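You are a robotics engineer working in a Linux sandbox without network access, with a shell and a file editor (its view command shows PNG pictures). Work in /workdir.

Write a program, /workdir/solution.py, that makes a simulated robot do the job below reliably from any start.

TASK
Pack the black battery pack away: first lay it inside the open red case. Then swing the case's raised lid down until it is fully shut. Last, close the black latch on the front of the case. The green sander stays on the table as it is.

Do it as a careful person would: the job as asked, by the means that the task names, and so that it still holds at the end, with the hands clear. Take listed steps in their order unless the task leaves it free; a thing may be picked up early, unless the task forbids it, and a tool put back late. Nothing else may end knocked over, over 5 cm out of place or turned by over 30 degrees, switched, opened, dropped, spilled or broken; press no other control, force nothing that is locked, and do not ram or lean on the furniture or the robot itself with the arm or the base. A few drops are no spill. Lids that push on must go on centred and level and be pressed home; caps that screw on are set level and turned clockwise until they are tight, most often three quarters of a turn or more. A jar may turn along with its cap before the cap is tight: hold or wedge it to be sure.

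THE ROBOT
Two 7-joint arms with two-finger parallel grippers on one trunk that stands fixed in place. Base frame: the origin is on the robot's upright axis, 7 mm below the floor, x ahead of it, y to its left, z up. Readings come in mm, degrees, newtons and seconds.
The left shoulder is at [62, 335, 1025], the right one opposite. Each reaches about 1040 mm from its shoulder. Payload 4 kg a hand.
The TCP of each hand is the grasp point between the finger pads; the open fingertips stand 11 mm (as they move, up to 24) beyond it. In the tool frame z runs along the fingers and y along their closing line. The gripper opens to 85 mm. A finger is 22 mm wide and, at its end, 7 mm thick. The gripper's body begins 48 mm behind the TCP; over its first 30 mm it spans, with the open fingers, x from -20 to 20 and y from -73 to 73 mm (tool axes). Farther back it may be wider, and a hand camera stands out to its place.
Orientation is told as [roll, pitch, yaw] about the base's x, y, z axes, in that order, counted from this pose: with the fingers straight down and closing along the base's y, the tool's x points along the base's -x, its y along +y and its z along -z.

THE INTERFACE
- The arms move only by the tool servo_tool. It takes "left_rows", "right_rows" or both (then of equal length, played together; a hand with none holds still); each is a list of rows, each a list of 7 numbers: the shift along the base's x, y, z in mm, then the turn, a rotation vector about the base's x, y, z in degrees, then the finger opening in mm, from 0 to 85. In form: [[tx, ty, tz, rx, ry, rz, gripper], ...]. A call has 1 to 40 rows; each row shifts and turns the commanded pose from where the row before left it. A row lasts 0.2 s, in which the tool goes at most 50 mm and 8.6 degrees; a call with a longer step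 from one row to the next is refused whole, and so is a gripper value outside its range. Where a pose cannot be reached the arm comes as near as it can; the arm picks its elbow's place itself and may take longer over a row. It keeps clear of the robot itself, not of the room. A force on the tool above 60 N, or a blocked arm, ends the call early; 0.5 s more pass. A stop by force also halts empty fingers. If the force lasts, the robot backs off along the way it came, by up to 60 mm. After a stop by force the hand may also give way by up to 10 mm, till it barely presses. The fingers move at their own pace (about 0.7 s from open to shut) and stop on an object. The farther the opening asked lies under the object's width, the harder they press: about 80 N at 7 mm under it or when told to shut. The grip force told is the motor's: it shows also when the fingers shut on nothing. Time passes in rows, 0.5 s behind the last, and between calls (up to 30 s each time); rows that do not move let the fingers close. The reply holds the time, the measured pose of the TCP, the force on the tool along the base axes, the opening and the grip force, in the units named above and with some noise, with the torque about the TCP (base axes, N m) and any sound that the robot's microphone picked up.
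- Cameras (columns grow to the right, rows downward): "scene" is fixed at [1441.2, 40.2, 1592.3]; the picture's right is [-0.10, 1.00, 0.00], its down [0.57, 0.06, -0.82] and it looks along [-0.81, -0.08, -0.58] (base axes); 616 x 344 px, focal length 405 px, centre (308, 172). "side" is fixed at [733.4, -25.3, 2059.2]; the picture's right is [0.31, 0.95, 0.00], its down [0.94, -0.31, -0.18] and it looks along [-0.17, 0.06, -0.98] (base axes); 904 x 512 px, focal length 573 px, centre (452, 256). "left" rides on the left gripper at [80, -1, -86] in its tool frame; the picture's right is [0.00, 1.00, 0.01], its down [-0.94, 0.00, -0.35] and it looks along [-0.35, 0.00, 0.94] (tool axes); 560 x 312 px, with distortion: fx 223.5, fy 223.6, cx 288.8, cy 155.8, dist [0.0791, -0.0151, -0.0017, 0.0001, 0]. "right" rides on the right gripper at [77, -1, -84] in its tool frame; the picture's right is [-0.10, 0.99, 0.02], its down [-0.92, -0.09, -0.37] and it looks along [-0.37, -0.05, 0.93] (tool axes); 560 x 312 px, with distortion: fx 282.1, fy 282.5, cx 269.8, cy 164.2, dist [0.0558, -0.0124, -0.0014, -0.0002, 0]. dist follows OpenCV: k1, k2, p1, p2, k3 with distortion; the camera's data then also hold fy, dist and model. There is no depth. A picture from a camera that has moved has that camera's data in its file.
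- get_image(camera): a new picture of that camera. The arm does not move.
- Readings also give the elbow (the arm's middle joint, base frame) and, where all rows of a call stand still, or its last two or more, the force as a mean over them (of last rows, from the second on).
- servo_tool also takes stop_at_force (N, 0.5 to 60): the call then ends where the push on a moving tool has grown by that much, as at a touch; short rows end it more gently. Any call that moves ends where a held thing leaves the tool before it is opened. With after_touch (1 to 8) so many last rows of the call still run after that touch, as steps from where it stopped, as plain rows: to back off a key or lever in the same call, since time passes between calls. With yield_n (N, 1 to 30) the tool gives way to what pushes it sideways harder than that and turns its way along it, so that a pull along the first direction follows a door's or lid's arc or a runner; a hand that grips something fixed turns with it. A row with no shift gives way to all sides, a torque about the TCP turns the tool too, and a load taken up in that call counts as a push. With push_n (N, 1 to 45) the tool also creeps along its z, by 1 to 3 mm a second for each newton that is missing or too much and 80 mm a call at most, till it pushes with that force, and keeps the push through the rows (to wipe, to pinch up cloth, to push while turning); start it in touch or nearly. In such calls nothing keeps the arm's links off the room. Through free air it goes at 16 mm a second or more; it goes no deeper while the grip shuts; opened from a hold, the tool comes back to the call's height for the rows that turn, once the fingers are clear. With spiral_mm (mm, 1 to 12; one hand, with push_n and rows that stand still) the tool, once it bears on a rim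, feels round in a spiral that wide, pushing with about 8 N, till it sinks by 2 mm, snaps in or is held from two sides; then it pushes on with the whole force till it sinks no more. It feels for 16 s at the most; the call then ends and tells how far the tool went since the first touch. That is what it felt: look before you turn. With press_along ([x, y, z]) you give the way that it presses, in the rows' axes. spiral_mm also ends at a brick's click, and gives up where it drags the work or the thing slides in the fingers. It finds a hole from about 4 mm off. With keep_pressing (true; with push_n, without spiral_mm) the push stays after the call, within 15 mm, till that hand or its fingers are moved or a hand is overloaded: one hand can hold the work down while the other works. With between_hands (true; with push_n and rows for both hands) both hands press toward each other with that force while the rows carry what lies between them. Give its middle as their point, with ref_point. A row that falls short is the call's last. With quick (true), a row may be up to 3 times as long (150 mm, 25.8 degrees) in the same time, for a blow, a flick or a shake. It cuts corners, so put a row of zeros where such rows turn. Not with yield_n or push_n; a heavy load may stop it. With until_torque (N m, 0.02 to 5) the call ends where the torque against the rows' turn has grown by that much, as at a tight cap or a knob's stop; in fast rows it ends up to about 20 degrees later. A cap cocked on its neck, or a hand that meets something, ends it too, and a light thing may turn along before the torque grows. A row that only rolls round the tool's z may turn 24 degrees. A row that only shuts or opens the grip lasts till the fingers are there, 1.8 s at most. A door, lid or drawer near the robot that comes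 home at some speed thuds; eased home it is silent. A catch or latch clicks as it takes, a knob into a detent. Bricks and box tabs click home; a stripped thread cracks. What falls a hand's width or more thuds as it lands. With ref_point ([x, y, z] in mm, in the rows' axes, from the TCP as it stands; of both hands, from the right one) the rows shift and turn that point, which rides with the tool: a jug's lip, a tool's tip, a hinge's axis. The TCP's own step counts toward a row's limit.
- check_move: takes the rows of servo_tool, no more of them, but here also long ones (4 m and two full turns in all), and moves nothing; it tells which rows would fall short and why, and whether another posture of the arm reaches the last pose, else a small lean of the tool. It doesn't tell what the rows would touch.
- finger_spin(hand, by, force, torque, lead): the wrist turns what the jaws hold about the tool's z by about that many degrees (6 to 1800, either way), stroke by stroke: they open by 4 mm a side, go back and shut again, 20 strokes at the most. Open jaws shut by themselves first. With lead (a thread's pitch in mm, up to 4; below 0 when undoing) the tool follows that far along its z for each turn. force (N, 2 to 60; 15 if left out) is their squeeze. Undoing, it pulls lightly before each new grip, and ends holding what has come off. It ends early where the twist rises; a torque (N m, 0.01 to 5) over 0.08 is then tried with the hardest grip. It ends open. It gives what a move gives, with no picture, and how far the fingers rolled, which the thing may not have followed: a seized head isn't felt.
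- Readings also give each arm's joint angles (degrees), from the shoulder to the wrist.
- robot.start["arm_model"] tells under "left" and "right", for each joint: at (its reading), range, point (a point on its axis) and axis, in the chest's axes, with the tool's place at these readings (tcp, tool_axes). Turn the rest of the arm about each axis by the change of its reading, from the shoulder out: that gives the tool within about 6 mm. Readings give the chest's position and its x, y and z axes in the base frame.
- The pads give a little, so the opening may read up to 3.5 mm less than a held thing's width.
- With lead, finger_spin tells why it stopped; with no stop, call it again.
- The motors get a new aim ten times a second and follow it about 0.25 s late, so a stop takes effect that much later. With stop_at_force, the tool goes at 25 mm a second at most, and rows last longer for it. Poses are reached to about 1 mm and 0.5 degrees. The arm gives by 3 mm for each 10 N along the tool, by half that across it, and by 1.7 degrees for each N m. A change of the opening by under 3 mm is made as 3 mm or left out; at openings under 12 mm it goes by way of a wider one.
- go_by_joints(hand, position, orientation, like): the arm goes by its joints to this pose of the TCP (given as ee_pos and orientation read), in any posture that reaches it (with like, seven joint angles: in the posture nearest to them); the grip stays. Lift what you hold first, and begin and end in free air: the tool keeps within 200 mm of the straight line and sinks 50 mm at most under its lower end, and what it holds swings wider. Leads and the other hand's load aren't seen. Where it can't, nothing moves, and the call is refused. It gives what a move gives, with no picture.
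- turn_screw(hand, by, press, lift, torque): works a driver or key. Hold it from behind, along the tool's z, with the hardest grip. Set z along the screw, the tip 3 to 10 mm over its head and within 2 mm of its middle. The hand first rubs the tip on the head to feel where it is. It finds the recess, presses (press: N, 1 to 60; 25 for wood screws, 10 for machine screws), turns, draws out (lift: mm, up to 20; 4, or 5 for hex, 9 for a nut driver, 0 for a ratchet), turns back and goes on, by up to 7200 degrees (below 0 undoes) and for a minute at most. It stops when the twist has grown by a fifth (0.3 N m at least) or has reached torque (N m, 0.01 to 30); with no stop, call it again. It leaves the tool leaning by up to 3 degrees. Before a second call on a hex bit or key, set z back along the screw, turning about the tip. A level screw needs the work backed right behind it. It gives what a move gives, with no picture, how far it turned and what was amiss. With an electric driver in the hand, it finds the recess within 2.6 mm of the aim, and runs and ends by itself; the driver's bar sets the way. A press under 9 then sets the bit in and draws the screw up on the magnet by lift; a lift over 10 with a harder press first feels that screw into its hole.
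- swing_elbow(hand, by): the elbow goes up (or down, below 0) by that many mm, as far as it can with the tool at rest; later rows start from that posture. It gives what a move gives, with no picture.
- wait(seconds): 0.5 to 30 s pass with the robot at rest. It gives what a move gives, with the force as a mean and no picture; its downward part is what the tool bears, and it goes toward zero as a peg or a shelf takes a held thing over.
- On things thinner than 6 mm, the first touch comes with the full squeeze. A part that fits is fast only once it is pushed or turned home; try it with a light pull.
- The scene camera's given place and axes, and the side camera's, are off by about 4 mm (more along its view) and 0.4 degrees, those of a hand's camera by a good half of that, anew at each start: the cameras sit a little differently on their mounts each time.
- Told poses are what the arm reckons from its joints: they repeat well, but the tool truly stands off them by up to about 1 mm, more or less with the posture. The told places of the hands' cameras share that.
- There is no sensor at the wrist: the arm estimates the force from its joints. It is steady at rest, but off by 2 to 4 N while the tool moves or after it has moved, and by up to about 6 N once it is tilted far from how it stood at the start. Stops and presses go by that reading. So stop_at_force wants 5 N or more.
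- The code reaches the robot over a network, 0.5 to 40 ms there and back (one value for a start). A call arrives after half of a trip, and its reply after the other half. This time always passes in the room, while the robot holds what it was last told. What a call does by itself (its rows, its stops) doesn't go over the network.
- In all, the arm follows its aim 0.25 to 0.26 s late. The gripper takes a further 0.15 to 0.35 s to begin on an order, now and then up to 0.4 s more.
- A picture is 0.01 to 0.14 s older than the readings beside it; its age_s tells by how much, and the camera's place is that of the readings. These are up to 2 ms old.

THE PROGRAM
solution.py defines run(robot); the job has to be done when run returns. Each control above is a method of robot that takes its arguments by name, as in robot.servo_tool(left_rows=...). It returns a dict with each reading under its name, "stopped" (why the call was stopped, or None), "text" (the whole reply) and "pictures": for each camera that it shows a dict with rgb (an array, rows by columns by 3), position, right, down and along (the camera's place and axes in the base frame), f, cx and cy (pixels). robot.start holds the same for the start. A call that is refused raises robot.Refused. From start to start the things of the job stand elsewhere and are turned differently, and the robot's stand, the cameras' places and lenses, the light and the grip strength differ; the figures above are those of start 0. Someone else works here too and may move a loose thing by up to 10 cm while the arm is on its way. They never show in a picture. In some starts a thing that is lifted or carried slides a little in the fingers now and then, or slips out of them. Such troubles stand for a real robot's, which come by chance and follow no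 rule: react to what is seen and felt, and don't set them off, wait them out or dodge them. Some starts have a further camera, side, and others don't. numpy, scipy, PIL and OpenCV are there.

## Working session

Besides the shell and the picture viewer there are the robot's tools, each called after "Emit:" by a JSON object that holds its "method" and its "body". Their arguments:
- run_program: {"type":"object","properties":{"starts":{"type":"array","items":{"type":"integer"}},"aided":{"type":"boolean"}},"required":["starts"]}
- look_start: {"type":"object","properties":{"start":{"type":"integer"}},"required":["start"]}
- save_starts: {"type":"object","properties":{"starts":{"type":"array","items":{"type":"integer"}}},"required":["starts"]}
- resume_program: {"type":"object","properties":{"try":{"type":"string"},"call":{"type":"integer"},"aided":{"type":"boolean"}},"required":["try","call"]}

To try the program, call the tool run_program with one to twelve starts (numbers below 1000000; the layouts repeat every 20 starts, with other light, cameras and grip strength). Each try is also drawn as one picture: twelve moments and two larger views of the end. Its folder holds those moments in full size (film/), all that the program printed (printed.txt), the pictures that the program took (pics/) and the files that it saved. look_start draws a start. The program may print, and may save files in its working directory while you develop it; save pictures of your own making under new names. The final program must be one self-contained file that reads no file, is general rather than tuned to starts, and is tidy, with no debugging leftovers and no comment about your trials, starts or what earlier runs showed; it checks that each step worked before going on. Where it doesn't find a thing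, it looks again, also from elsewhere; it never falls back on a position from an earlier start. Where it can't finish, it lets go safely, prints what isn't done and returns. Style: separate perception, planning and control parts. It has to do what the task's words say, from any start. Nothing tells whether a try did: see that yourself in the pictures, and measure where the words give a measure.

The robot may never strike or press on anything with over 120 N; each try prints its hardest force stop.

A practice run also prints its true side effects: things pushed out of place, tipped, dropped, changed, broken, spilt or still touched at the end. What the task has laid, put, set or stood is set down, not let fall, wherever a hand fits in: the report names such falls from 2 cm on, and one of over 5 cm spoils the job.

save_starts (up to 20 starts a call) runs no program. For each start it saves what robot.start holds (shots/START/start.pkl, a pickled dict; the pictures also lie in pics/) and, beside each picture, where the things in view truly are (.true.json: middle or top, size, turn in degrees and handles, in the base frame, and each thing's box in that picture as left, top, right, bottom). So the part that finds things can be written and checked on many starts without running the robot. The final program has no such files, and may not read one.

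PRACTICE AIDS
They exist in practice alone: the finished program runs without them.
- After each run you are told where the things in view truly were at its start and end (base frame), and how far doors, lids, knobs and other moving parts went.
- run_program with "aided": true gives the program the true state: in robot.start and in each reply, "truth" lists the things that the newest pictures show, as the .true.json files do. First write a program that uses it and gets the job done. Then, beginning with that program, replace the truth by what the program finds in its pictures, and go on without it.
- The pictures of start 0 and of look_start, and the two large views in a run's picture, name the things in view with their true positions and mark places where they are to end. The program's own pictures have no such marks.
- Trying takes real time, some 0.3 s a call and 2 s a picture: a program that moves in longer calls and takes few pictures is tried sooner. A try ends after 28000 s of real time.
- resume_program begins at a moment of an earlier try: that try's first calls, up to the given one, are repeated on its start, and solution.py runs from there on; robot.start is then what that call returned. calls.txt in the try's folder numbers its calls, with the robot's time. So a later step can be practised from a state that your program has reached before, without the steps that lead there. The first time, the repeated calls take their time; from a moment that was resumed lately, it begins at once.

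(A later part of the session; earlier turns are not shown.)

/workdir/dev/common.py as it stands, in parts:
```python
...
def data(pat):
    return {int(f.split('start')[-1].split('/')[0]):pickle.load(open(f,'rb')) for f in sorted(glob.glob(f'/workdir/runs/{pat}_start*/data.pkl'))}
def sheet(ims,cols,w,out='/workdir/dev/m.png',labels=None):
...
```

```bash
cd /workdir && cat src/2_perception.py
```

```text
# ======================================================================================
# Perception
# ======================================================================================

class View:
    """One picture with its camera. A hand's camera also knows its tool's pose and opening.

    Colours are judged against the tint of the wood in the picture, or against the given
    `wood_tint` where the red case fills too much of it.
    """

    def __init__(self, picture, tool=None, gap=None, mount_error=(0, 0, 0), wood_tint=None):
        self.rgb = cv2.GaussianBlur(np.asarray(picture["rgb"], np.float32), (0, 0), 0.7)
        self.size = np.array(self.rgb.shape[1::-1])
        self.axes = np.array([picture["right"], picture["down"], picture["along"]], float)
        self.position = np.array(picture["position"], float) + np.asarray(mount_error) @ self.axes
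        self.focal = np.array([picture["f"], picture.get("fy", picture["f"])], float)
        self.centre = np.array([picture["cx"], picture["cy"]], float) - 0.5
        self.distortion = np.array(picture.get("dist", np.zeros(5)), float)
        self.tool, self.gap = tool, gap
        mostly_wood = np.mean(self.rgb[..., 0] > 1.8 * self.rgb[..., 1]) < 0.15
        self.wood_tint = self._bright_tint() if wood_tint is None or mostly_wood else wood_tint

    def to_camera(self, points):
        return (np.asarray(points, float) - self.position) @ self.axes.T

    def to_pixels(self, camera_points):
        x, y = np.moveaxis(camera_points[..., :2] / np.maximum(camera_points[..., 2:], 10), -1, 0)
        k1, k2, p1, p2, k3 = self.distortion
        r2 = np.minimum(x * x + y * y, 3.0)
        radial = 1 + r2 * (k1 + r2 * (k2 + r2 * k3))
        bent = np.stack([x * radial + 2 * p1 * x * y + p2 * (r2 + 2 * x * x),
                         y * radial + 2 * p2 * x * y + p1 * (r2 + 2 * y * y)], axis=-1)
        return self.centre + self.focal * bent

    def project(self, points):
        return self.to_pixels(self.to_camera(points))

    def ray(self, pixel):
        return unit(np.append((pixel - self.centre) / self.focal, 1) @ self.axes)

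    def rim_of(self, solid):
        """The vertices on a convex solid's silhouette, in order round it."""
        seen = self.to_camera(solid)
        flat = seen[:, :2] / np.maximum(seen[:, 2:], 10)
        return solid[cv2.convexHull(flat.astype(np.float32), returnPoints=False)[:, 0]]

    def paint(self, solids, shrink=1):
        """Mask of the pixels that convex solids cover."""
        mask = np.zeros(self.size[::-1] // shrink, np.uint8)
        for solid in solids:
            pixels = np.clip((self.project(self.rim_of(solid)) + 0.5) / shrink - 0.5, -2e4, 2e4)
            cv2.fillPoly(mask, [np.round(pixels * 8).astype(np.int32)], 1, shift=3)
        return mask

    @cached_property
    def clear(self):
        """1 where the camera's own gripper does not cover the picture."""
        covered = np.zeros(self.size[::-1], np.uint8)
        if self.tool is not None:
            inner, tip = self.gap / 2 - 2, fingertip_reach(self.gap)
            parts = [((-13, 13), (inner, inner + 16), (tip - 42, tip + 2)),
                     ((-20, 20), (inner - 3, inner + 40), (-60, tip - 38))]
            covered = self.paint([self.tool.to_base(np.array(list(product(*part))) * [1, side, 1])
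                                  for part in parts for side in (-1, 1)])
        return 1 - covered.astype(np.float32)

    @cached_property
    def tint(self):
        """Per pixel: how warm and how green its colour is, whatever the brightness."""
        red, green, blue = np.moveaxis(np.log(cv2.GaussianBlur(self.rgb, (0, 0), 0.8) + 8), -1, 0)
        return np.stack([red - blue, green - (red + blue) / 2], axis=-1)

    def _bright_tint(self):
        green = self.rgb[..., 1]
        bright = self.tint[green > np.median(green)]
        return np.median(bright[bright[:, 0] >= np.percentile(bright[:, 0], 30)], axis=0)

    @cached_property
    def redness(self):
        """About 0 on the surroundings and 1 on the purest red in the picture."""
        red, green, blue = np.moveaxis(self.rgb, -1, 0)
        raw = (red - green) / (red + green + 20) - 0.3 * np.maximum(green - blue, 0) / (green + blue + 20)
        plain = raw[raw < 0.15]
        low = np.median(plain) if plain.size else 0.05
        return (raw - low) / max(np.percentile(raw, 99) - low, 0.28)

    @cached_property
    def darkness(self):
        """0 on the bright wood and red, about 1 on black plastic."""
        level = np.log(self.rgb[..., 0] + 8)
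        return np.percentile(level, 75) - level

    @cached_property
    def green(self):
        """Likelihood of the sander's dark green."""
        warmth, greenness = np.moveaxis(self.tint - self.wood_tint, -1, 0)
        return (expit((greenness - 0.08) / 0.02) * expit((greenness - warmth / 2 - 0.22) / 0.03)
                * expit((self.darkness - 0.3) / 0.08))

    @cached_property
    def black(self):
        """Likelihood of black plastic: dark, and neither warm like shaded wood nor green."""
        cool = expit((self.wood_tint[0] - 0.19 - self.tint[..., 0]) / 0.04)
        return cool * expit((self.darkness - 0.35) / 0.08) * (1 - self.green)


def sample(image, pixels):
    """Image values at sub-pixel places; 0 outside the picture."""
    return ndimage.map_coordinates(image, [pixels[..., 1], pixels[..., 0]], order=1, cval=0.0)


def normals_of(tangents):
    normals = np.stack([tangents[..., 1], -tangents[..., 0]], axis=-1)
    return normals / np.maximum(np.linalg.norm(normals, axis=-1, keepdims=True), 1e-9)


def measure_mount_error(views):
    """Offset of a hand's camera from its told place, from where it sees the finger pads."""
    steps = np.arange(-7, 7.1, 0.5)
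    shifts = np.array(list(product(steps, steps, steps[::2])))
    score = np.zeros(len(shifts))
    for view, side in product(views, (-1, 1)):
        y, tip = view.gap / 2, fingertip_reach(view.gap)
        # Each edge: its two ends, and the direction in which the picture gets brighter.
        edges = np.array([[(11, y + 1.3, tip - 34), (11, y + 1.3, tip - 4), (0, 1, 0)],
                          [(11, y + 7.6, tip - 34), (11, y + 7.6, tip - 16), (0, -1, 0)],
                          [(-11, y, tip - 24), (-11, y, tip - 2), (0, -1, 0)],
                          [(-9, y, tip), (8, y, tip), (0, -1, 0)],
                          [(10.5, y + 1, tip - 0.5), (10.5, y + 7, tip - 0.5), (1, 0, 1)]]) * [1, side, 1]
        for first, last, brighter in edges:
            line = view.tool.to_base(np.linspace(first, last, 8))
            pixels = view.project(line)
            normal = normals_of(pixels[-1] - pixels[0])
            normal *= np.sign(normal @ (view.project(view.tool.to_base(first + brighter)) - pixels[0]))
            moved = view.to_pixels(view.to_camera(line) - shifts[:, None])
            step = sample(view.darkness, moved - normal) - sample(view.darkness, moved + normal)
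            score += (np.tanh(step / 0.3) * np.all(moved < view.size - 3, axis=-1)).mean(axis=1)
    return shifts[np.argmax(score / len(views) - 0.01 * (shifts ** 2).sum(axis=1))]


class EdgeMatches(NamedTuple):
    """Points on a model's silhouette, each between two vertices, and the edges seen near them."""
    first: np.ndarray
    second: np.ndarray
    share: np.ndarray
    normals: np.ndarray
    found: np.ndarray
    sought: int

    def misfit(self, view, vertices):
        points = vertices[self.first] + self.share[:, None] * (vertices[self.second] - vertices[self.first])
        return ((view.project(points) - self.found) * self.normals).sum(axis=1)


def silhouette_points(view, solids, spacing=5):
    """Evenly spread points on the solids' joint silhouette: vertex pairs and shares."""
    rows, start = [], 0
    for solid in solids:
        seen = view.to_camera(solid)
        flat = (seen[:, :2] / np.maximum(seen[:, 2:], 10)).astype(np.float32)
        ring = cv2.convexHull(flat, returnPoints=False)[:, 0]
        others = view.paint([other for other in solids if other is not solid])
        others = cv2.dilate(others, np.ones((9, 9), np.uint8)).astype(np.float32)
        for a, b in zip(ring, np.roll(ring, -1)):
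            count = int(min(round(np.linalg.norm(flat[a] - flat[b]) * view.focal[0] / spacing), 150))
            if count and min(seen[a, 2], seen[b, 2]) > 20:
                shares = (np.arange(count) + 0.5) / count
                free = sample(others, view.project(solid[a] + shares[:, None] * (solid[b] - solid[a]))) < 0.5
                rows += [(start + a, start + b, share) for share in shares[free]]
        start += len(solid)
    rows = np.array(rows).reshape(-1, 3)
    return rows[:, 0].astype(int), rows[:, 1].astype(int), rows[:, 2]


def match_edges(view, solids, image, usable, reach):
    """Look across the silhouette, `reach` pixels either way, for the steepest fall in `image`."""
    first, second, share = silhouette_points(view, solids)
    vertices = np.vstack(solids)
    spans = vertices[second] - vertices[first]
    points = vertices[first] + share[:, None] * spans
    pixels = view.project(points)
    normals = normals_of(view.project(points + 1e-3 * spans) - pixels)
    offsets = np.arange(-reach, reach + 0.1, 0.25)
    lines = pixels[:, None] + offsets[:, None] * normals[:, None]
    across = 1.2 * normals[:, None]
    fall = sample(image, lines - across) - sample(image, lines + across)
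    fall *= (sample(usable, lines - 2 * across) > 0.9) & (sample(usable, lines + 2 * across) > 0.9)
    best = np.argmax(fall * (1 - 0.3 * (offsets / reach) ** 2), axis=1)
    each = np.arange(len(best))
    in_view = sample(usable, pixels) > 0.9
    good = in_view & (fall[each, best] > 0.08) & (np.abs(offsets[best]) < reach)
    return EdgeMatches(first[good], second[good], share[good], normals[good],
                       lines[each, best][good], int(in_view.sum()))


def fit_outline(model, expected, spreads, views, images, reaches):
    """Adjust the fields named in `spreads` until the model's silhouette lies on picture edges.

    Each field is drawn toward its value in `expected`, within its spread. `images` gives, for a
    view, a map that falls at the outline and a mask of usable pixels. Each picture may shift as
    a whole by its camera's uncertainty. Returns the model and the share of its outline found.
    """
    names = list(spreads)
    maps = [images(view) for view in views]
    slack = np.repeat([1.0 if view.tool is not None else 4.0 for view in views], 2)
    sigma = np.concatenate([list(spreads.values()), slack])
    mean = np.concatenate([[getattr(expected, name) for name in names], 0 * slack])
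    state = np.concatenate([[getattr(model, name) for name in names], 0 * slack])

    def build(values):
        return replace(model, **dict(zip(names, map(float, values))))

    def misfit(values):
        vertices = np.vstack(build(values).solids())
        shifts = values[len(names):].reshape(-1, 2)
        return np.concatenate([match.misfit(view, vertices) + match.normals @ shift
                               for match, view, shift in zip(matches, views, shifts)])

    for reach in reaches:
        solids = build(state).solids()
        matches = [match_edges(view, solids, *pair, reach if view.tool is not None else max(reach, 9))
                   for view, pair in zip(views, maps)]
        for tolerance in np.geomspace(max(reach / 2, 1.0), max(reach / 6, 0.8), 4):
            error = misfit(state)
            slopes = np.column_stack([(misfit(state + 1e-3 * step) - error) / 1e-3 for step in np.diag(sigma)])
            weights = 0.3 / (1 + (error / tolerance) ** 2)
            state = state - sigma * np.linalg.solve(
                slopes.T @ (weights[:, None] * slopes) + np.eye(len(state)),
                slopes.T @ (weights * error) + (state - mean) / sigma)
    return build(state), np.sum(np.abs(misfit(state)) < 1.5) / max(sum(m.sought for m in matches), 15)


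# ---- The case ----

CASE_UNKNOWN = dict(x=50, y=50, table=50, yaw=15, scale=0.1, length_ratio=0.03, height_ratio=0.03, lid_angle=15)
CASE_KNOWN = dict(x=50, y=50, table=1.5, yaw=15, scale=0.003, lid_angle=10)
SHRINK = 4


def red_region(view):
    """Mask of the large red thing in the picture."""
    labels, count = ndimage.label(ndimage.binary_opening(view.redness > 0.36, iterations=2))
    cores = np.bincount(labels[view.redness > 0.7], minlength=count + 1)
    cores[0] = 0
    return ndimage.binary_fill_holes((cores > max(0.1 * cores.max(), 150))[labels])


def red_overlap(views):
    """A function that scores a case by its overlap with the red regions, and their middle rays."""
    targets, rays = [], []
    for view in views:
        region = red_region(view)
        if region.any():
            size = tuple(int(n) for n in view.size // SHRINK)
            red, clear = (cv2.resize(np.float32(mask), size, interpolation=cv2.INTER_AREA)
                          for mask in (region, view.clear))
            targets.append((view, red * clear, (1 - red) * clear))
            rays.append((view.position, view.ray(np.array(ndimage.center_of_mass(region))[::-1])))

    def overlap(case):
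        solids, total = case.solids(), 0.0
        for view, red, other in targets:
            drawn = view.paint(solids, SHRINK)
            total += (drawn * red).sum() / (red.sum() + 0.7 * (drawn * other).sum() + 1)
        return total / max(len(targets), 1)

    return overlap, rays


def climb(score, model, steps, evaluations):
    """Maximise a score over the model's fields named in `steps`."""
    def build(moves):
        return replace(model, **{name: getattr(model, name) + step * float(move)
                                 for (name, step), move in zip(steps.items(), moves)})

    simplex = np.vstack([np.zeros(len(steps)), np.eye(len(steps))])
    result = optimize.minimize(lambda moves: -score(build(moves)), simplex[0], method="Nelder-Mead",
                               options=dict(initial_simplex=simplex, maxfev=evaluations, xatol=0.03, fatol=1e-3))
    return build(result.x)


def case_edges(view):
    return np.minimum(view.redness, 0.6), view.clear * (view.darkness < 0.9)


def find_case(views):
    """Find the open case with no earlier knowledge; None if the pictures don't show it."""
    overlap, rays = red_overlap(views)
    if len(rays) < 2:
        return None
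    across = [np.eye(3) - np.outer(ray, ray) for _, ray in rays]
    middle = np.linalg.lstsq(sum(across), sum(a @ place for a, (place, _) in zip(across, rays)), rcond=None)[0]
    guesses = [climb(overlap, Case(*(middle + 80 * heading(yaw + 90) - 90 * UP), yaw),
                     dict(x=50, y=50, table=50, yaw=20), 90) for yaw in range(-180, 180, 60)]
    case = max(guesses, key=overlap)
    for _ in range(2):
        case = climb(overlap, case, dict(x=20, y=20, table=20, yaw=6, scale=0.05, lid_angle=8), 300)
    case, support = fit_outline(case, case, CASE_UNKNOWN, views, case_edges, (10, 6, 4))
    return replace(case, yaw=wrapped(case.yaw)) if support > 0.4 and overlap(case) > 0.55 else None


def track_case(case, views):
    """Find the case again, of known size, in new pictures; None if they don't show it."""
    overlap, _ = red_overlap(views)
    case = max((replace(case, lid_angle=angle) for angle in (case.lid_angle, 0, 30, 60, 90)), key=overlap)
    moved = climb(overlap, case, dict(x=40, y=40, yaw=10, lid_angle=10), 200)
    (case, support), (moved, moved_support) = (
        fit_outline(start, start, CASE_KNOWN, views, case_edges, (14, 8, 4, 3)) for start in (case, moved))
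    if moved_support > support + 0.1:
        case, support = moved, moved_support
    return case if support > 0.4 and overlap(case) > 0.5 else None


def refine_case(case, views):
    """Measure the case's size and height anew from pictures that all show it in one place."""
    usual = replace(case, length_ratio=1.0, height_ratio=1.0)
    return fit_outline(case, usual, CASE_UNKNOWN, views, case_edges, (6, 4, 3))[0]


# ---- The latch ----

def find_latch(case, views):
    """Find where the latch sits along the case's front and how far it stands open."""
    plate = np.array([(a, r) for a in np.linspace(-17, 17, 9) for r in np.linspace(1, 41, 11)
                      if abs(a) > 15 or not 18 < r < 38])
    beside = np.array([(a, r) for a in (-26, -23, 23, 26) for r in np.linspace(1, 41, 9)]
                      + [(a, r) for a in np.linspace(-17, 17, 7) for r in (48, 51)])
    maps = [np.float32(expit((view.darkness - 0.5) / 0.12) * expit((0.4 - view.redness) / 0.06)) for view in views]

    def contrast(latch):
        return np.mean([sample(dark, view.project(latch.on_plate(plate))).mean()
                        - sample(dark, view.project(latch.on_plate(beside))).mean()
                        for view, dark in zip(views, maps)])

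    limit = case.length / 2 - 30
    latch = max((Latch(case, offset, angle) for offset in np.arange(-limit, limit, 5)
                 for angle in range(0, 111, 10)), key=contrast)
    latch = climb(contrast, latch, dict(offset=3, angle=5), 60)
    return latch if contrast(latch) > 0.45 else None


# ---- The battery pack and the sander ----

PACK_SPREADS = dict(x=20, y=20, foot=2, yaw=15, length=4, width=5, height=3)
CELL = 4.0


def level_grid(height):
    """Grid of points over the work area, at one height."""
    lines = np.arange(150, 1150, CELL), np.arange(-600, 600, CELL), [height]
    return np.stack(np.meshgrid(*lines, indexing="ij"), axis=-1)[:, :, 0]


def seen_from_above(view, grid):
    """Which grid points the view sees, and which of them look black and green."""
    pixels = view.project(grid)
    seen = sample(view.clear, pixels) * (view.to_camera(grid)[..., 2] > 30)
    return np.float32([seen, sample(view.black, pixels) * seen, sample(view.green, pixels) * seen])


def pack_kernels(length, width, yaw):
    """Averaging kernels for the inside of the pack's top and for a band around it."""
    steps = np.arange(-22, 23) * CELL
    grid = np.stack(np.meshgrid(steps, steps, indexing="ij"), axis=-1)
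    beyond = (np.abs(grid @ level_axes(yaw)[:2, :2].T) - [length / 2, width / 2]).max(axis=-1)
    return [np.float32(mask / mask.sum()) for mask in (beyond < -2, (beyond > 3) & (beyond < 15))]


def spot_pack(case, views, near=None, ruled_out=()):
    """The best pack-sized black rectangle at the height of the pack's top; None if there is none."""
    length, width, height = PACK_SIZE * case.scale
    grid = level_grid(case.table + height)
    layers = []
    for view in views:
        seen, black, green = seen_from_above(view, grid)
        lettered = cv2.morphologyEx(black, cv2.MORPH_CLOSE, np.ones((4, 4), np.uint8))
        layers.append((seen, lettered - green, black, 1.0 if view.tool is not None else 0.4))
    allowed = np.pad(np.ones(np.array(grid.shape[:2]) - 30, bool), 15)
    if near is not None:
        allowed &= np.linalg.norm((grid - near)[..., :2], axis=-1) < 170
    for place in ruled_out:
        allowed &= np.linalg.norm((grid - place)[..., :2], axis=-1) > 50
    best, best_score = None, 0.3
    for yaw in range(0, 180, 10):
        inside, around = pack_kernels(length, width, yaw)
        total, weight = 0.0, 0.25
        for seen, top, black, trust in layers:
            seen_inside, seen_around = (cv2.filter2D(seen, -1, kernel) for kernel in (inside, around))
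            contrast = (cv2.filter2D(top, -1, inside) / np.maximum(seen_inside, 0.3)
                        - cv2.filter2D(black, -1, around) / np.maximum(seen_around, 0.3))
            share = trust * seen_inside * seen_around
            total, weight = total + share * contrast, weight + share
        score = total / weight * allowed
        index = np.unravel_index(np.argmax(score), score.shape)
        if score[index] > best_score:
            foot = case.table + case.wall * case.encloses(grid[index])
            best, best_score = Pack(*grid[index][:2], foot, yaw, length, width, height), score[index]
    return best


def green_points(pack, view, height):
    """Grid points at one height that are covered by the largest green thing beside the pack."""
    grid = level_grid(height)
    green = (seen_from_above(view, grid)[2] > 0.4) & (Obstacle(pack.solids()[0], pack.top).distance(grid) > 5)
    patches, _ = ndimage.label(green)
    green &= (np.bincount(patches.ravel()) > 15)[patches]
    groups, _ = ndimage.label(ndimage.distance_transform_edt(~green) * CELL < 45)
    return grid[green & (groups == np.argmax(np.bincount(groups[green], minlength=1)))]


def find_sander(case, pack, view):
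    """The sander as an obstacle, or None if the picture doesn't show it."""
    top = case.table + 61 * case.scale
    points = np.vstack([green_points(pack, view, height) for height in (top - 22, top)])
    return Obstacle(points, top) if len(points) > 80 else None


def pack_edges(view):
    return np.minimum(view.darkness, 1.2) * 0.6 + view.black * 0.4, view.clear


def measure_pack(pack, view):
    """Fit the pack to a close picture; None if its outline isn't about where it is expected."""
    pack, support = fit_outline(pack, pack, PACK_SPREADS, [view], pack_edges, (18, 10, 5, 3))
    return pack if support > 0.4 else None


def find_pack_near(case, view, place):
    """The pack, measured in a close picture of the given place; None if it isn't there."""
    pack = spot_pack(case, [view], near=place)
    return pack and measure_pack(pack, view)


def shows_pack(view, pack):
    """Whether the picture is black where it should show the pack, and not all around it."""
    inside = view.paint(pack.solids())
    around = view.paint(replace(pack, length=pack.length + 50, width=pack.width + 16).solids()) - inside
    share_inside, share_around = ((view.black * view.clear * mask).sum() / ((view.clear * mask).sum() + 1)
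                                  for mask in (inside, around == 1))
    return share_inside > 0.5 and share_inside > share_around + 0.2
```

```bash
cd /workdir && cat dev/shim.py dev/mk.sh dev/dig.py dev/lib.py dev/common.py; ls runs/011_start53; cat runs/011_start53/log.txt | head -80
```

```text
# ---- dev shim ----
import pickle as _pk, sys as _sys
np.set_printoptions(precision=1, suppress=True, linewidth=200)
_LOG = []; _DATA = []; _TH = {}
def _log(*a):
    open('log.txt', 'a').write(' '.join(str(x) for x in a) + '\n')
def _fmt(x):
    if isinstance(x, (Case, Pack)): return type(x).__name__ + str(np.array([getattr(x, f) * (100 if f in ('scale', 'length_ratio', 'height_ratio') else 1) for f in x.__dataclass_fields__]))
    if isinstance(x, Latch): return f'Latch {x.offset:.1f} {x.angle:.1f} {x.pivot}'
    if isinstance(x, Grasp): return f'Grasp {x.pose.point} az {x.azimuth:.0f} off {(x.pose.point - x.pack.centre) @ heading(x.azimuth):.0f} overlap {x.overlap:.0f} open {x.opening:.0f}'
    return str(x)[:60]
def _wrapf(name):
    f = globals()[name]
    def w(*a, **k):
        r = f(*a, **k); _log('  *', name, _fmt(r)); return r
    globals()[name] = w
for _n in 'find_case refine_case track_case spot_pack measure_pack shows_pack find_latch plan_grasp measure_mount_error'.split(): _wrapf(_n)
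def _where():
    f = _sys._getframe(2); names = []
    while f:
        if isinstance(f.f_locals.get('self'), Job) and f.f_code.co_name not in ('look', 'w', '<listcomp>'): names.append(f.f_code.co_name)
        f = f.f_back
    return '<'.join(names[:2])
_call = Rig.call
def _call2(self, control, **a):
    r = _call(self, control, **a)
    for t in r.get('truth') or []: _TH[t['name']] = t
    if control == 'get_image':
        _DATA.append((_where(), a['camera'], r['pictures'][a['camera']], dict(_TH), {k: v for k, v in self.readings.items() if k not in ('pictures', 'truth', 'text')}))
        _log('  pic', len(_DATA) - 1, a['camera'], _where())
    elif control == 'check_move':
        _log('  check', [k for k in r if 'short' in k])
    else:
        h = a.get('hand') or ('left' if 'left_rows' in a else 'right')
        _log(_where(), h[0].upper(), r['time'], np.array(r[h + '_ee_pos']), 'F', np.array(r[h + '_wrist_force']), 'gap', r[h + '_finger_gap'], 'J', np.round(r[h + '_joint angles']).astype(int), a.get('stop_at_force', ''), ('STOP ' + r['stopped'][11:70]) if r['stopped'] else '', r.get('heard', ''), np.array(r['right_wrist_force']) if len([k for k in a if 'rows' in k]) > 1 else '', 'OUT-OF-REACH' * any('reach' in k for k in r))
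    return r
Rig.call = _call2
_run = run
def run(robot):
    for t in robot.start.get('truth') or []: _TH[t['name']] = t
    for c, p in robot.start['pictures'].items(): _DATA.append(('start', c, p, dict(_TH), {k: v for k, v in robot.start.items() if k not in ('pictures', 'truth', 'text')}))
    try: _run(robot)
    finally: _pk.dump(_DATA, open('data.pkl', 'wb'))
cd /workdir; cat src/*.py dev/shim.py $@ > solution.py; python -c "import solution"; rm -rf __pycache__
import sys,glob,re
for f in sorted(sum((glob.glob(f'/workdir/runs/{a}*/log.txt') for a in sys.argv[1:]),[])):
    out=[]; sq=0; fmax=0; lastz=None
    for l in open(f):
        l=re.sub(r'\s+',' ',l.strip()).replace('[ ','[')
        w=l.split(' ')[0].split('<')[0]
        nums=lambda s:[float(x) for x in s.split()]
        br=re.findall(r'\[([^\]]*)\]',l)
        if l.startswith('* plan_grasp'): g=l.split(' az ')[1]
        if 'None' in l or 'False' in l: out.append(l[2:].upper())
        if l.startswith('check') and 'short' in l: out.append('CHECKSHORT')
        if l.startswith('pic') and 'left' in l and ('locate_pack' in l or 'hover' in l): out.append('L' if 'locate_pack' in l else 'h')
        if l.startswith('* find_latch') and 'None' not in l: out.append('latch(%s,%s)'%tuple(l.split(' ')[3:5]))
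        if l.startswith('* track_case') and 'None' not in l and nums(br[0])[-1]<90: out.append('lid%.1f'%nums(br[0])[-1])
        if ' F [' not in l: continue
        p=nums(br[0]); F=nums(br[1]); J=nums(br[2]); n=sum(x*x for x in F)**.5
        if 'OUT-OF' in l: out.append(w+':OUT')
        if w=='go_astride' and '] 8' in l: out.append('[%s%s]'%(g.replace('overlap','ov').replace(' open ','/'),' STOP@%.0f'%(lastz-p[2]) if 'STOP' in l else ''))
        elif w=='set_down' and 'STOP' in l: out.append('down%.0f'%(lastz-p[2]))
        elif w=='set_down' and re.search(r'\] (8|16)',l): out.append('down-NOTOUCH')
        elif 'STOP' in l: out.append(w+':'+('LOST' if 'left the' in l or 'held' in l else 'stop'))
        if w=='squeeze_case': sq+=1; fmax=max(fmax,n)
        elif n>9: out.append(f'{w}:F{n:.0f}')
        for s in('thud','click'):
            if s in l: out.append(w[:7]+':'+s)
        if abs(J[5])>112 and w!='survey' or J[3]>141 or J[1]<5: out.append(f'{w}:J{J}')
        lastz=p[2]
    print(f.split('/')[-2],' '.join(out),f'squeeze {sq} {fmax:.0f}N')
    if __import__('os').environ.get('J'):
        L=[l for l in open(f) if ' J [' in l]; js=lambda l:re.sub(r'\s+',' ',re.findall(r'\[([^\]]*)\]',l)[2]).strip()
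        sw=[l for l in L if l.startswith('swing_lid')]
        print('      ',' | '.join(js(l) for l in [sw[1],sw[2],sw[-4]]+[l for l in L if l.startswith('shut_lid')][:1]+[l for l in L if l.startswith('work_latch')][3:4]))
from common import *
import types,time
def build(parts):
    m=types.ModuleType('sol'); sys.modules['sol']=m
    exec(compile(''.join(open(f).read() for f in sorted(glob.glob('/workdir/src/*.py'))[:parts]),'sol','exec'),m.__dict__); return m
S=build(3)
np.set_printoptions(precision=1,suppress=True,linewidth=200)
def mkview(c,p,r,mount=(0,0,0),tint=None):
    if c in('left','right'):
        return S.View(p,S.Pose(np.array(r[c+'_ee_pos']),Rot.from_euler('xyz',r[c+'_orientation'],degrees=True).as_matrix()@R0),r[c+'_finger_gap'],mount,tint)
    return S.View(p)
def cerr(c,th):
    if c is None: return np.full(8,np.nan)
    o,u,v,sc=case_truth(th)
    return np.array([*(c.origin-o),c.yaw-S.azimuth_of(u),100*(c.scale/sc-1),100*(c.length_ratio-1),100*(c.height_ratio-1),c.lid_angle-th['router bit case lid']['now']])
def perr(p,th):
    b=th['battery pack']
    if p is None: return np.full(6,np.nan)
    return np.array([p.x-b['centre'][0],p.y-b['centre'][1],p.top-b['foot_top_z'][1],S.wrapped(p.yaw-b['yaw'],180),p.length-b['size'][0],p.width-b['size'][1]])
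import pickle,json,numpy as np,cv2,sys,os
def load(i):
    s=pickle.load(open(f'/workdir/shots/{i}/start.pkl','rb'))
    th={}
    for c in s['pictures']:
        for t in json.load(open(f'/workdir/shots/{i}/pics/000_{c}.true.json'))['things']:
            t.pop('box',None); th[t['name']]=t
    return s,th
from base import *
def loadpic(f):
    p=json.load(open(f[:-4]+'.json')); p={k:(np.array(v) if isinstance(v,list) else v) for k,v in p.items()}
    p['rgb']=cv2.imread(f)[:,:,::-1].copy(); return p
def proj(p,X):
    d=np.asarray(X,float)-p['position']; z=d@p['along']; x=d@p['right']/z; y=d@p['down']/z
    if 'dist' in p:
        k1,k2,p1,p2,k3=p['dist']; r=x*x+y*y; g=1+k1*r+k2*r*r+k3*r**3
        x,y=x*g+2*p1*x*y+p2*(r+2*x*x),y*g+p1*(r+2*y*y)+2*p2*x*y
    return np.stack([p['cx']+p['f']*x,p['cy']+p.get('fy',p['f'])*y],-1)
def rect(p,o,a,b,ra,rb,size=520,step=10):
    k=size/(ra[1]-ra[0]); A,B=np.meshgrid(ra[0]+np.arange(size)/k,rb[1]-np.arange(int((rb[1]-rb[0])*k))/k)
    m=proj(p,o+A[...,None]*a+B[...,None]*b).astype(np.float32)-0.5
    im=cv2.remap(p['rgb'],m[...,0],m[...,1],cv2.INTER_CUBIC); im=(255*(im/255)**0.7).astype(np.uint8); ov=im.copy()
    for x in range(-(-ra[0]//step)*step,ra[1],step):
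        cv2.line(ov,(int((x-ra[0])*k),0),(int((x-ra[0])*k),2000),(0,255,255),1)
    for y in range(-(-rb[0]//step)*step,rb[1],step):
        cv2.line(ov,(0,int((rb[1]-y)*k)),(2000,int((rb[1]-y)*k)),(0,255,255),1)
    im=cv2.addWeighted(im,.75,ov,.25,0)
    for x in range(-(-ra[0]//step)*step,ra[1],step): cv2.putText(im,str(x),(int((x-ra[0])*k)+1,10),0,.35,(255,255,0))
    for y in range(-(-rb[0]//step)*step,rb[1],step): cv2.putText(im,str(y),(1,int((rb[1]-y)*k)-2),0,.35,(255,255,0))
    return im
import glob
def data(pat):
    return {int(f.split('start')[-1].split('/')[0]):pickle.load(open(f,'rb')) for f in sorted(glob.glob(f'/workdir/runs/{pat}_start*/data.pkl'))}
def sheet(ims,cols,w,out='/workdir/dev/m.png',labels=None):
    h=w*312//560; L=[]
    for i,im in enumerate(ims):
        if im.ndim==2: im=np.dstack([im]*3)
        im=cv2.resize(np.ascontiguousarray(im),(w,h),interpolation=cv2.INTER_AREA)
        if labels: cv2.putText(im,str(labels[i]),(4,14),0,0.45,(255,255,0),1)
        L.append(im)
    while len(L)%cols: L.append(np.zeros_like(L[0]))
    cv2.imwrite(out,np.vstack([np.hstack(L[i:i+cols]) for i in range(0,len(L),cols)])[:,:,::-1])
calls.txt
data.pkl
film
film.png
log.txt
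pics
printed.txt
solution.py
  * measure_mount_error [-2. -1.  0.]
  * measure_mount_error [-1.5 -1.  -1. ]
  * find_case Case[ 752.6 -123.   712.   -22.8   97.1   99.2   99.   104.7]
survey R 4.8 [ 400.4 -499.4 1250. ] F [-0.2  0.6 -0.9] gap 85.1 J [-46  14 -31  54   8 113 140]     
survey L 13.7 [ 616.6  -12.2 1080.6] F [ 2.  -1.  -2.4] gap 85.1 J [ 20  20 -15  96  18  18 -15]     
  pic 4 left survey
  pic 5 right survey
  * refine_case Case[ 751.6 -122.5  713.   -22.8   97.    99.3   99.   104.8]
  * spot_pack Pack[ 326.  -148.   713.   100.    97.    54.3   46.5]
locate_pack<stow_pack L 18.4 [ 383.9 -133.8  928.1] F [ 2.5 -0.9 -0.6] gap 85.1 J [ 43  32 -20  89  20  46 -25]     
  pic 6 left locate_pack<stow_pack
  * spot_pack Pack[ 322.  -144.   713.   100.    97.    54.3   46.5]
  * measure_pack Pack[ 316.3 -147.8  712.7  101.2   94.8   51.1   45.4]
  * plan_grasp Grasp [ 311.1 -121.8  747.7] az -79 off -27 overlap 34 open 60
  check []
hover_over<pick L 20.4 [ 311.6 -121.5  853.5] F [ 1.2 -1.9 -0.3] gap 85.1 J [ 33  34 -30 113  28  15  -3]     
hover_over<pick L 22.0 [ 311.  -121.6  812.8] F [ 1.9  1.  -1.5] gap 85.1 J [ 39  38 -22 115  30   7  -5]     
  pic 7 left hover_over<pick
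  * spot_pack Pack[ 322.  -144.   713.   100.    97.    54.3   46.5]
  * measure_pack Pack[ 317.1 -148.6  712.7  101.7   94.6   53.    45.7]
  * plan_grasp Grasp [ 311.8 -122.6  749. ] az -78 off -26 overlap 32 open 62
go_astride<pick L 23.7 [ 312.1 -123.5  792.7] F [1.3 0.6 0.3] gap 62.4 J [ 41  40 -19 115  31   4  -6]     
go_astride<pick L 25.3 [ 312.4 -124.1  783.1] F [ 0.6  1.4 -0.1] gap 62.4 J [ 44  41 -16 116  31   1  -6] 8 STOP row 5 (left hand): the force on the tool changed by as much   
go_astride<pick L 26.0 [ 312.5 -123.   785.5] F [ 1.5  0.3 -0.5] gap 62.4 J [ 43  41 -17 116  31   1  -6]     
  pic 8 left pick<stow_pack
  * shows_pack True
pick<stow_pack L 27.2 [ 312.6 -123.1  813.5] F [ 1.7 -0.5 -0.7] gap 62.4 J [ 40  38 -22 115  30   6  -6]     
  * plan_grasp Grasp [ 317.1 -148.6  757.4] az -78 off 0 overlap 24 open 70
  check []
hover_over<pick L 28.6 [ 316.6 -148.2  812.7] F [ 1.4  1.2 -0.2] gap 85.1 J [ 40  40 -23 110  29  10  -5]     
  pic 9 left hover_over<pick
  * spot_pack Pack[ 322.  -148.   713.   100.    97.    54.3   46.5]
  * measure_pack Pack[ 317.  -148.8  712.7  101.9   94.4   53.3   45.7]
  * plan_grasp Grasp [ 317.  -148.8  757.4] az -78 off 0 overlap 24 open 70
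go_astride<pick L 30.3 [ 316.4 -149.   793.2] F [ 0.8 -0.6  0. ] gap 70.3 J [ 44  42 -19 111  30   7  -6]     
go_astride<pick L 32.8 [ 317.3 -149.6  764.1] F [0.5 1.  0.7] gap 70.3 J [ 47  45 -14 112  30   1  -7] 8 STOP row 9 (left hand): the force on the tool changed by as much   
go_astride<pick L 33.5 [ 317.4 -149.4  766.1] F [ 0.1  0.7 -0.5] gap 70.3 J [ 47  44 -14 112  30   1  -7]     
  pic 10 left pick<stow_pack
  * shows_pack True
pick<stow_pack L 34.9 [ 317.7 -149.   813.6] F [ 1.   1.9 -1.3] gap 70.3 J [ 42  39 -22 111  29   9  -6]     
  * plan_grasp Grasp [ 317.  -148.8  757.4] az -78 off 0 overlap 24 open 70
  check []
hover_over<pick L 36.1 [ 316.9 -149.2  813.4] F [ 1.2  0.5 -0.4] gap 85.1 J [ 41  40 -23 110  29  11  -5]     
  pic 11 left hover_over<pick
  * spot_pack Pack[ 322.  -148.   713.   100.    97.    54.3   46.5]
  * measure_pack Pack[ 317.1 -148.4  712.7  101.8   94.4   53.2   45.7]
  * plan_grasp Grasp [ 317.1 -148.4  757.4] az -78 off 0 overlap 24 open 70
go_astride<pick L 38.0 [ 316.7 -148.1  793.2] F [0.5 0.8 0.4] gap 70.3 J [ 43  42 -19 112  30   6  -6]     
go_astride<pick L 40.5 [ 316.2 -148.2  757.1] F [ 0.4 -1.8  2.4] gap 70.3 J [ 47  46 -14 112  30   1  -7] 8    
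  pic 12 left pick<stow_pack
  * shows_pack True
grip<pick L 42.3 [ 317.2 -147.8  757.3] F [ 0.   0.9 -0.3] gap 53.5 J [ 47  46 -14 112  30   0  -7]     
carry<carry_into_case L 43.8 [ 317.1 -147.8  851. ] F [ 1.3 -0.5 -5.7] gap 53.5 J [ 38  36 -27 109  26  16  -3]     
carry<carry_into_case L 45.7 [ 427.7 -113.8  851.1] F [ 2.   0.7 -5.2] gap 53.5 J [ 60  36   6 103  18  19 -38]     
  pic 13 scene notice_moved_case<carry_into_case
  pic 14 side notice_moved_case<carry_into_case
  * track_case Case[ 756.6 -129.1  712.8  -22.8   96.9   99.3   99.   104.8]
carry<carry_into_case L 49.5 [693.6 -63.4 850.2] F [ 0.9 -0.3 -6.8] gap 53.5 J [ 26  54 -12  64  15  38  -9]     
carry<carry_into_case L 51.2 [693.6 -62.4 794.2] F [ 1.4 -0.7 -5. ] gap 53.5 J [ 26  58 -11  66  16  32 -10]     
set_down<carry_into_case L 54.6 [693.9 -62.3 763.1] F [ 0.5  0.  -2.2] gap 53.5 J [ 27  61 -10  67  16  28 -10] 8 STOP row 14 (left hand): the force on the tool changed by as muc   
set_down<carry_into_case L 55.7 [694.  -62.4 763.3] F [ 0.4  0.4 -1.2] gap 71.3 J [ 27  61 -10  67  16  28 -10]     
set_down<carry_into_case L 57.4 [693.5 -62.7 832.6] F [ 0.3  0.  -1.2] gap 71.3 J [ 26  55 -11  65  15  36  -9]     
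locate_pack<stow_pack L 58.5 [646.2 -47.1 898.6] F [ 1.2 -0.6 -2.2] gap 85.1 J [ 28  42  -9  82  16  27 -13]     
  pic 15 left locate_pack<stow_pack
  * spot_pack Pack[698.  -60.  718.9 150.   97.   54.3  46.5]
  * measure_pack Pack[694.1 -62.8 718.4 147.5  93.6  50.7  45.6]
swing_lid<shut_lid L 61.0 [ 615.9  -11.6 1081.5] F [ 0.6 -0.6 -1. ] gap 85.1 J [ 21  20 -13  96  13  18 -11]     
swing_lid<shut_lid L 62.1 [ 615.5  -11.3 1081.3] F [ 1.4 -0.2 -2. ] gap 85.1 J [ 18  20 -17  96  18  18 -15]     
  pic 16 left update_case<swing_lid
  * track_case Case[ 750.5 -123.4  712.8  -22.8   96.9   99.3   99.   105.3]
swing_lid<shut_lid L 66.0 [ 422.9 -227.6 1021.9] F [ 1.1 -0.3 -4.1] gap 79.9 J [ 99  39  31 103 -85 -36  55]     
  pic 17 left update_case<swing_lid
  * track_case Case[ 752.4 -122.4  712.3  -22.9   96.8   99.3   99.   105. ]
swing_lid<shut_lid L 67.9 [ 476.9 -246.8 1000.2] F [-0.1 -1.1 -2.7] gap 79.9 J [ 91  44  31  97 -80 -30  52]     
swing_lid<shut_lid L 70.0 [ 511.1 -261.7  986.9] F [ 0.6  1.  -3.8] gap 79.9 J [ 87  48  31  92 -78 -28  50] 8    
swing_lid<shut_lid L 74.7 [635.7  10.3 846.2] F [-0.6 -1.2 -4.7] gap 80.5 J [ 12  57 -13 119  18 -63 -69]     
swing_lid<shut_lid L 75.7 [631.6  16.6 834.7] F [ 3.2  0.3 -3. ] gap 80.5 J [ 11  59 -12 120  18 -65 -68]     
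swing_lid<shut_lid L 78.6 [631.6  17.3 817.8] F [1.9 3.6 0.6] gap 81.5 J [ 11  61 -12 119  18 -67 -67] 6    
swing_lid<shut_lid L 81.9 [608.6  24.4 809.1] F [ 3.6 -0.8 -3.8] gap 79.9 J [ 12  63 -11 123  18 -72 -66]   thud  
swing_lid<shut_lid L 83.2 [585.1  36.9 848. ] F [ 2.4 -2.2 -5.2] gap 79.9 J [ 11  56 -12 129  17 -72 -66]     
```

```bash
cd /workdir && cat runs/011_start53/printed.txt; tail -n +80 runs/011_start53/log.txt; cd dev; python -c "
from lib import *
D=data('011')
for i,(w,c,p,th,r) in enumerate(D[53]):
    b=th.get('battery pack'); s=[v for k,v in th.items() if 'sander' in k]
    print(i,w,c,b and (b['centre'],b['yaw']), s and (s[0]['centre'],s[0]['yaw']))
print(th.keys())
sheet([D[53][i][2]['rgb'] for i in (6,7,8,10,12,15)],3,520,labels=(6,7,8,10,12,15))
"
```

```text
The battery pack is in the case, the lid is shut and the latch is closed.
swing_lid<shut_lid L 83.2 [585.1  36.9 848. ] F [ 2.4 -2.2 -5.2] gap 79.9 J [ 11  56 -12 129  17 -72 -66]     
shut_lid L 86.2 [669.9 179.2 973. ] F [ 0.8 -1.4 -1.2] gap 85.1 J [ -5  47  13  88  96 -78 -47]     
  pic 18 left update_case<shut_lid
  * track_case Case[ 750.  -125.3  712.1  -22.8   96.8   99.3   99.     0.4]
locate_latch<close_latch L 88.6 [738.5 164.1 821. ] F [2.2 0.1 0. ] gap 85.1 J [ -6  74  11  61  95 -82 -47]     
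  pic 19 left update_case<locate_latch
  * track_case Case[ 749.2 -126.   712.2  -22.7   96.8   99.3   99.     0.3]
  * find_latch Latch -110.1 78.8 [702.5  47.7 754.2]
brace<close_latch R 95.1 [ 567.1 -246.3 1068.1] F [ 0.7 -0.2 -1.7] gap 85.1 J [-36   7 -39 115 -32  20  47]     
brace<close_latch R 97.0 [ 565.5 -246.   887.3] F [ 1.2  0.5 -0.7] gap 0.0 J [-35  38 -49 131 -24 -23  52]     
brace<close_latch R 98.7 [ 568.7 -241.9  817.6] F [ 1.2  0.1 -1. ] gap 0.0 J [-32  52 -46 132 -19 -37  54]     
brace<close_latch R 101.2 [ 576.2 -224.3  817.6] F [ 0.3  0.3 -1.2] gap 0.0 J [-28  52 -46 131 -21 -39  53] 6    
work_latch<close_latch L 103.0 [738.3 163.9 821.5] F [1.1 0.8 0.2] gap 0.0 J [ -6  74  11  61  95 -82 -47]     
work_latch<close_latch L 104.9 [725.7 136.6 743.8] F [ 0.8  1.2 -1.4] gap 0.0 J [ -4  80   9  62  92 -78 -40]     
work_latch<close_latch L 107.0 [710.9  99.6 745.1] F [ 2.3  1.3 -0.3] gap 0.0 J [ -2  78   8  67  90 -75 -37] 10    
work_latch<close_latch L 110.9 [711.7 105.6 797.7] F [ 2.2 -0.3 -1.3] gap 0.0 J [ -5  78   4  66  89 -82 -36]     
work_latch<close_latch L 113.8 [698.9  75.7 797.5] F [ 1.4  8.  -1.1] gap 0.0 J [ -3  77   2  72  86 -79 -32] 15    
squeeze_case<work_latch L 114.9 [698.3  75.  797.7] F [ 1.7 11.8 -0.5] gap 0.0 J [ -3  77   2  72  86 -78 -32]    [-1.8 -5.9  0. ] 
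squeeze_case<work_latch L 116.1 [698.1  74.7 797.8] F [ 4.3 15.4 -0.7] gap 0.0 J [ -3  76   2  73  86 -78 -32]    [ -7.2 -12.5   2. ] 
squeeze_case<work_latch L 117.2 [698.7  74.4 798.1] F [ 5.9 20.  -0.3] gap 0.0 J [ -3  76   2  73  86 -78 -31]    [-11.6 -18.7   2.6] 
squeeze_case<work_latch L 118.3 [699.2  74.6 798. ] F [ 8.5 23.8  1. ] gap 0.0 J [ -3  76   2  73  85 -78 -31]    [-14.1 -25.3   3.6] 
squeeze_case<work_latch L 119.4 [699.4  72.9 798.3] F [11.5 27.   0.9] gap 0.0 J [ -3  76   2  74  85 -77 -30]   click [-15.8 -28.5   5.9] 
squeeze_case<work_latch L 121.7 [699.7  73.5 798.4] F [3.3 3.3 0.3] gap 0.0 J [ -3  77   2  71  86 -79 -32]    [ 0.5  0.1 -1.2] 
work_latch<close_latch L 123.4 [710.9 105.7 796.9] F [ 1.1  0.6 -1.6] gap 0.0 J [ -6  78   3  67  89 -81 -35]     
stop_bracing<close_latch R 126.2 [ 567.5 -243.6  997.7] F [-0.2  0.1 -1.4] gap 0.0 J [-38  17 -46 123 -31   3  50]     
locate_latch<close_latch L 127.6 [736.9 164.2 822.4] F [ 1.4  0.1 -1.9] gap 85.1 J [ -6  73  10  62  96 -81 -47]     
  pic 20 left update_case<locate_latch
  * track_case Case[ 751.  -129.4  712.2  -21.9   96.8   99.3   99.     0.2]
  * find_latch Latch -109.5 -7.8 [702.4  43.5 754.1]
close_latch L 130.3 [663.9 171.2 972. ] F [ 1.4 -0.1 -2.2] gap 85.1 J [ -5  46  13  91  95 -76 -46]     Traceback (most recent call last):
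  File "<string>", line 6, in <module>
    print(i,w,c,b and (b['centre'],b['yaw']), s and (s[0]['centre'],s[0]['yaw']))
                                                                    ~~~~^^^^^^^
KeyError: 'yaw'
```

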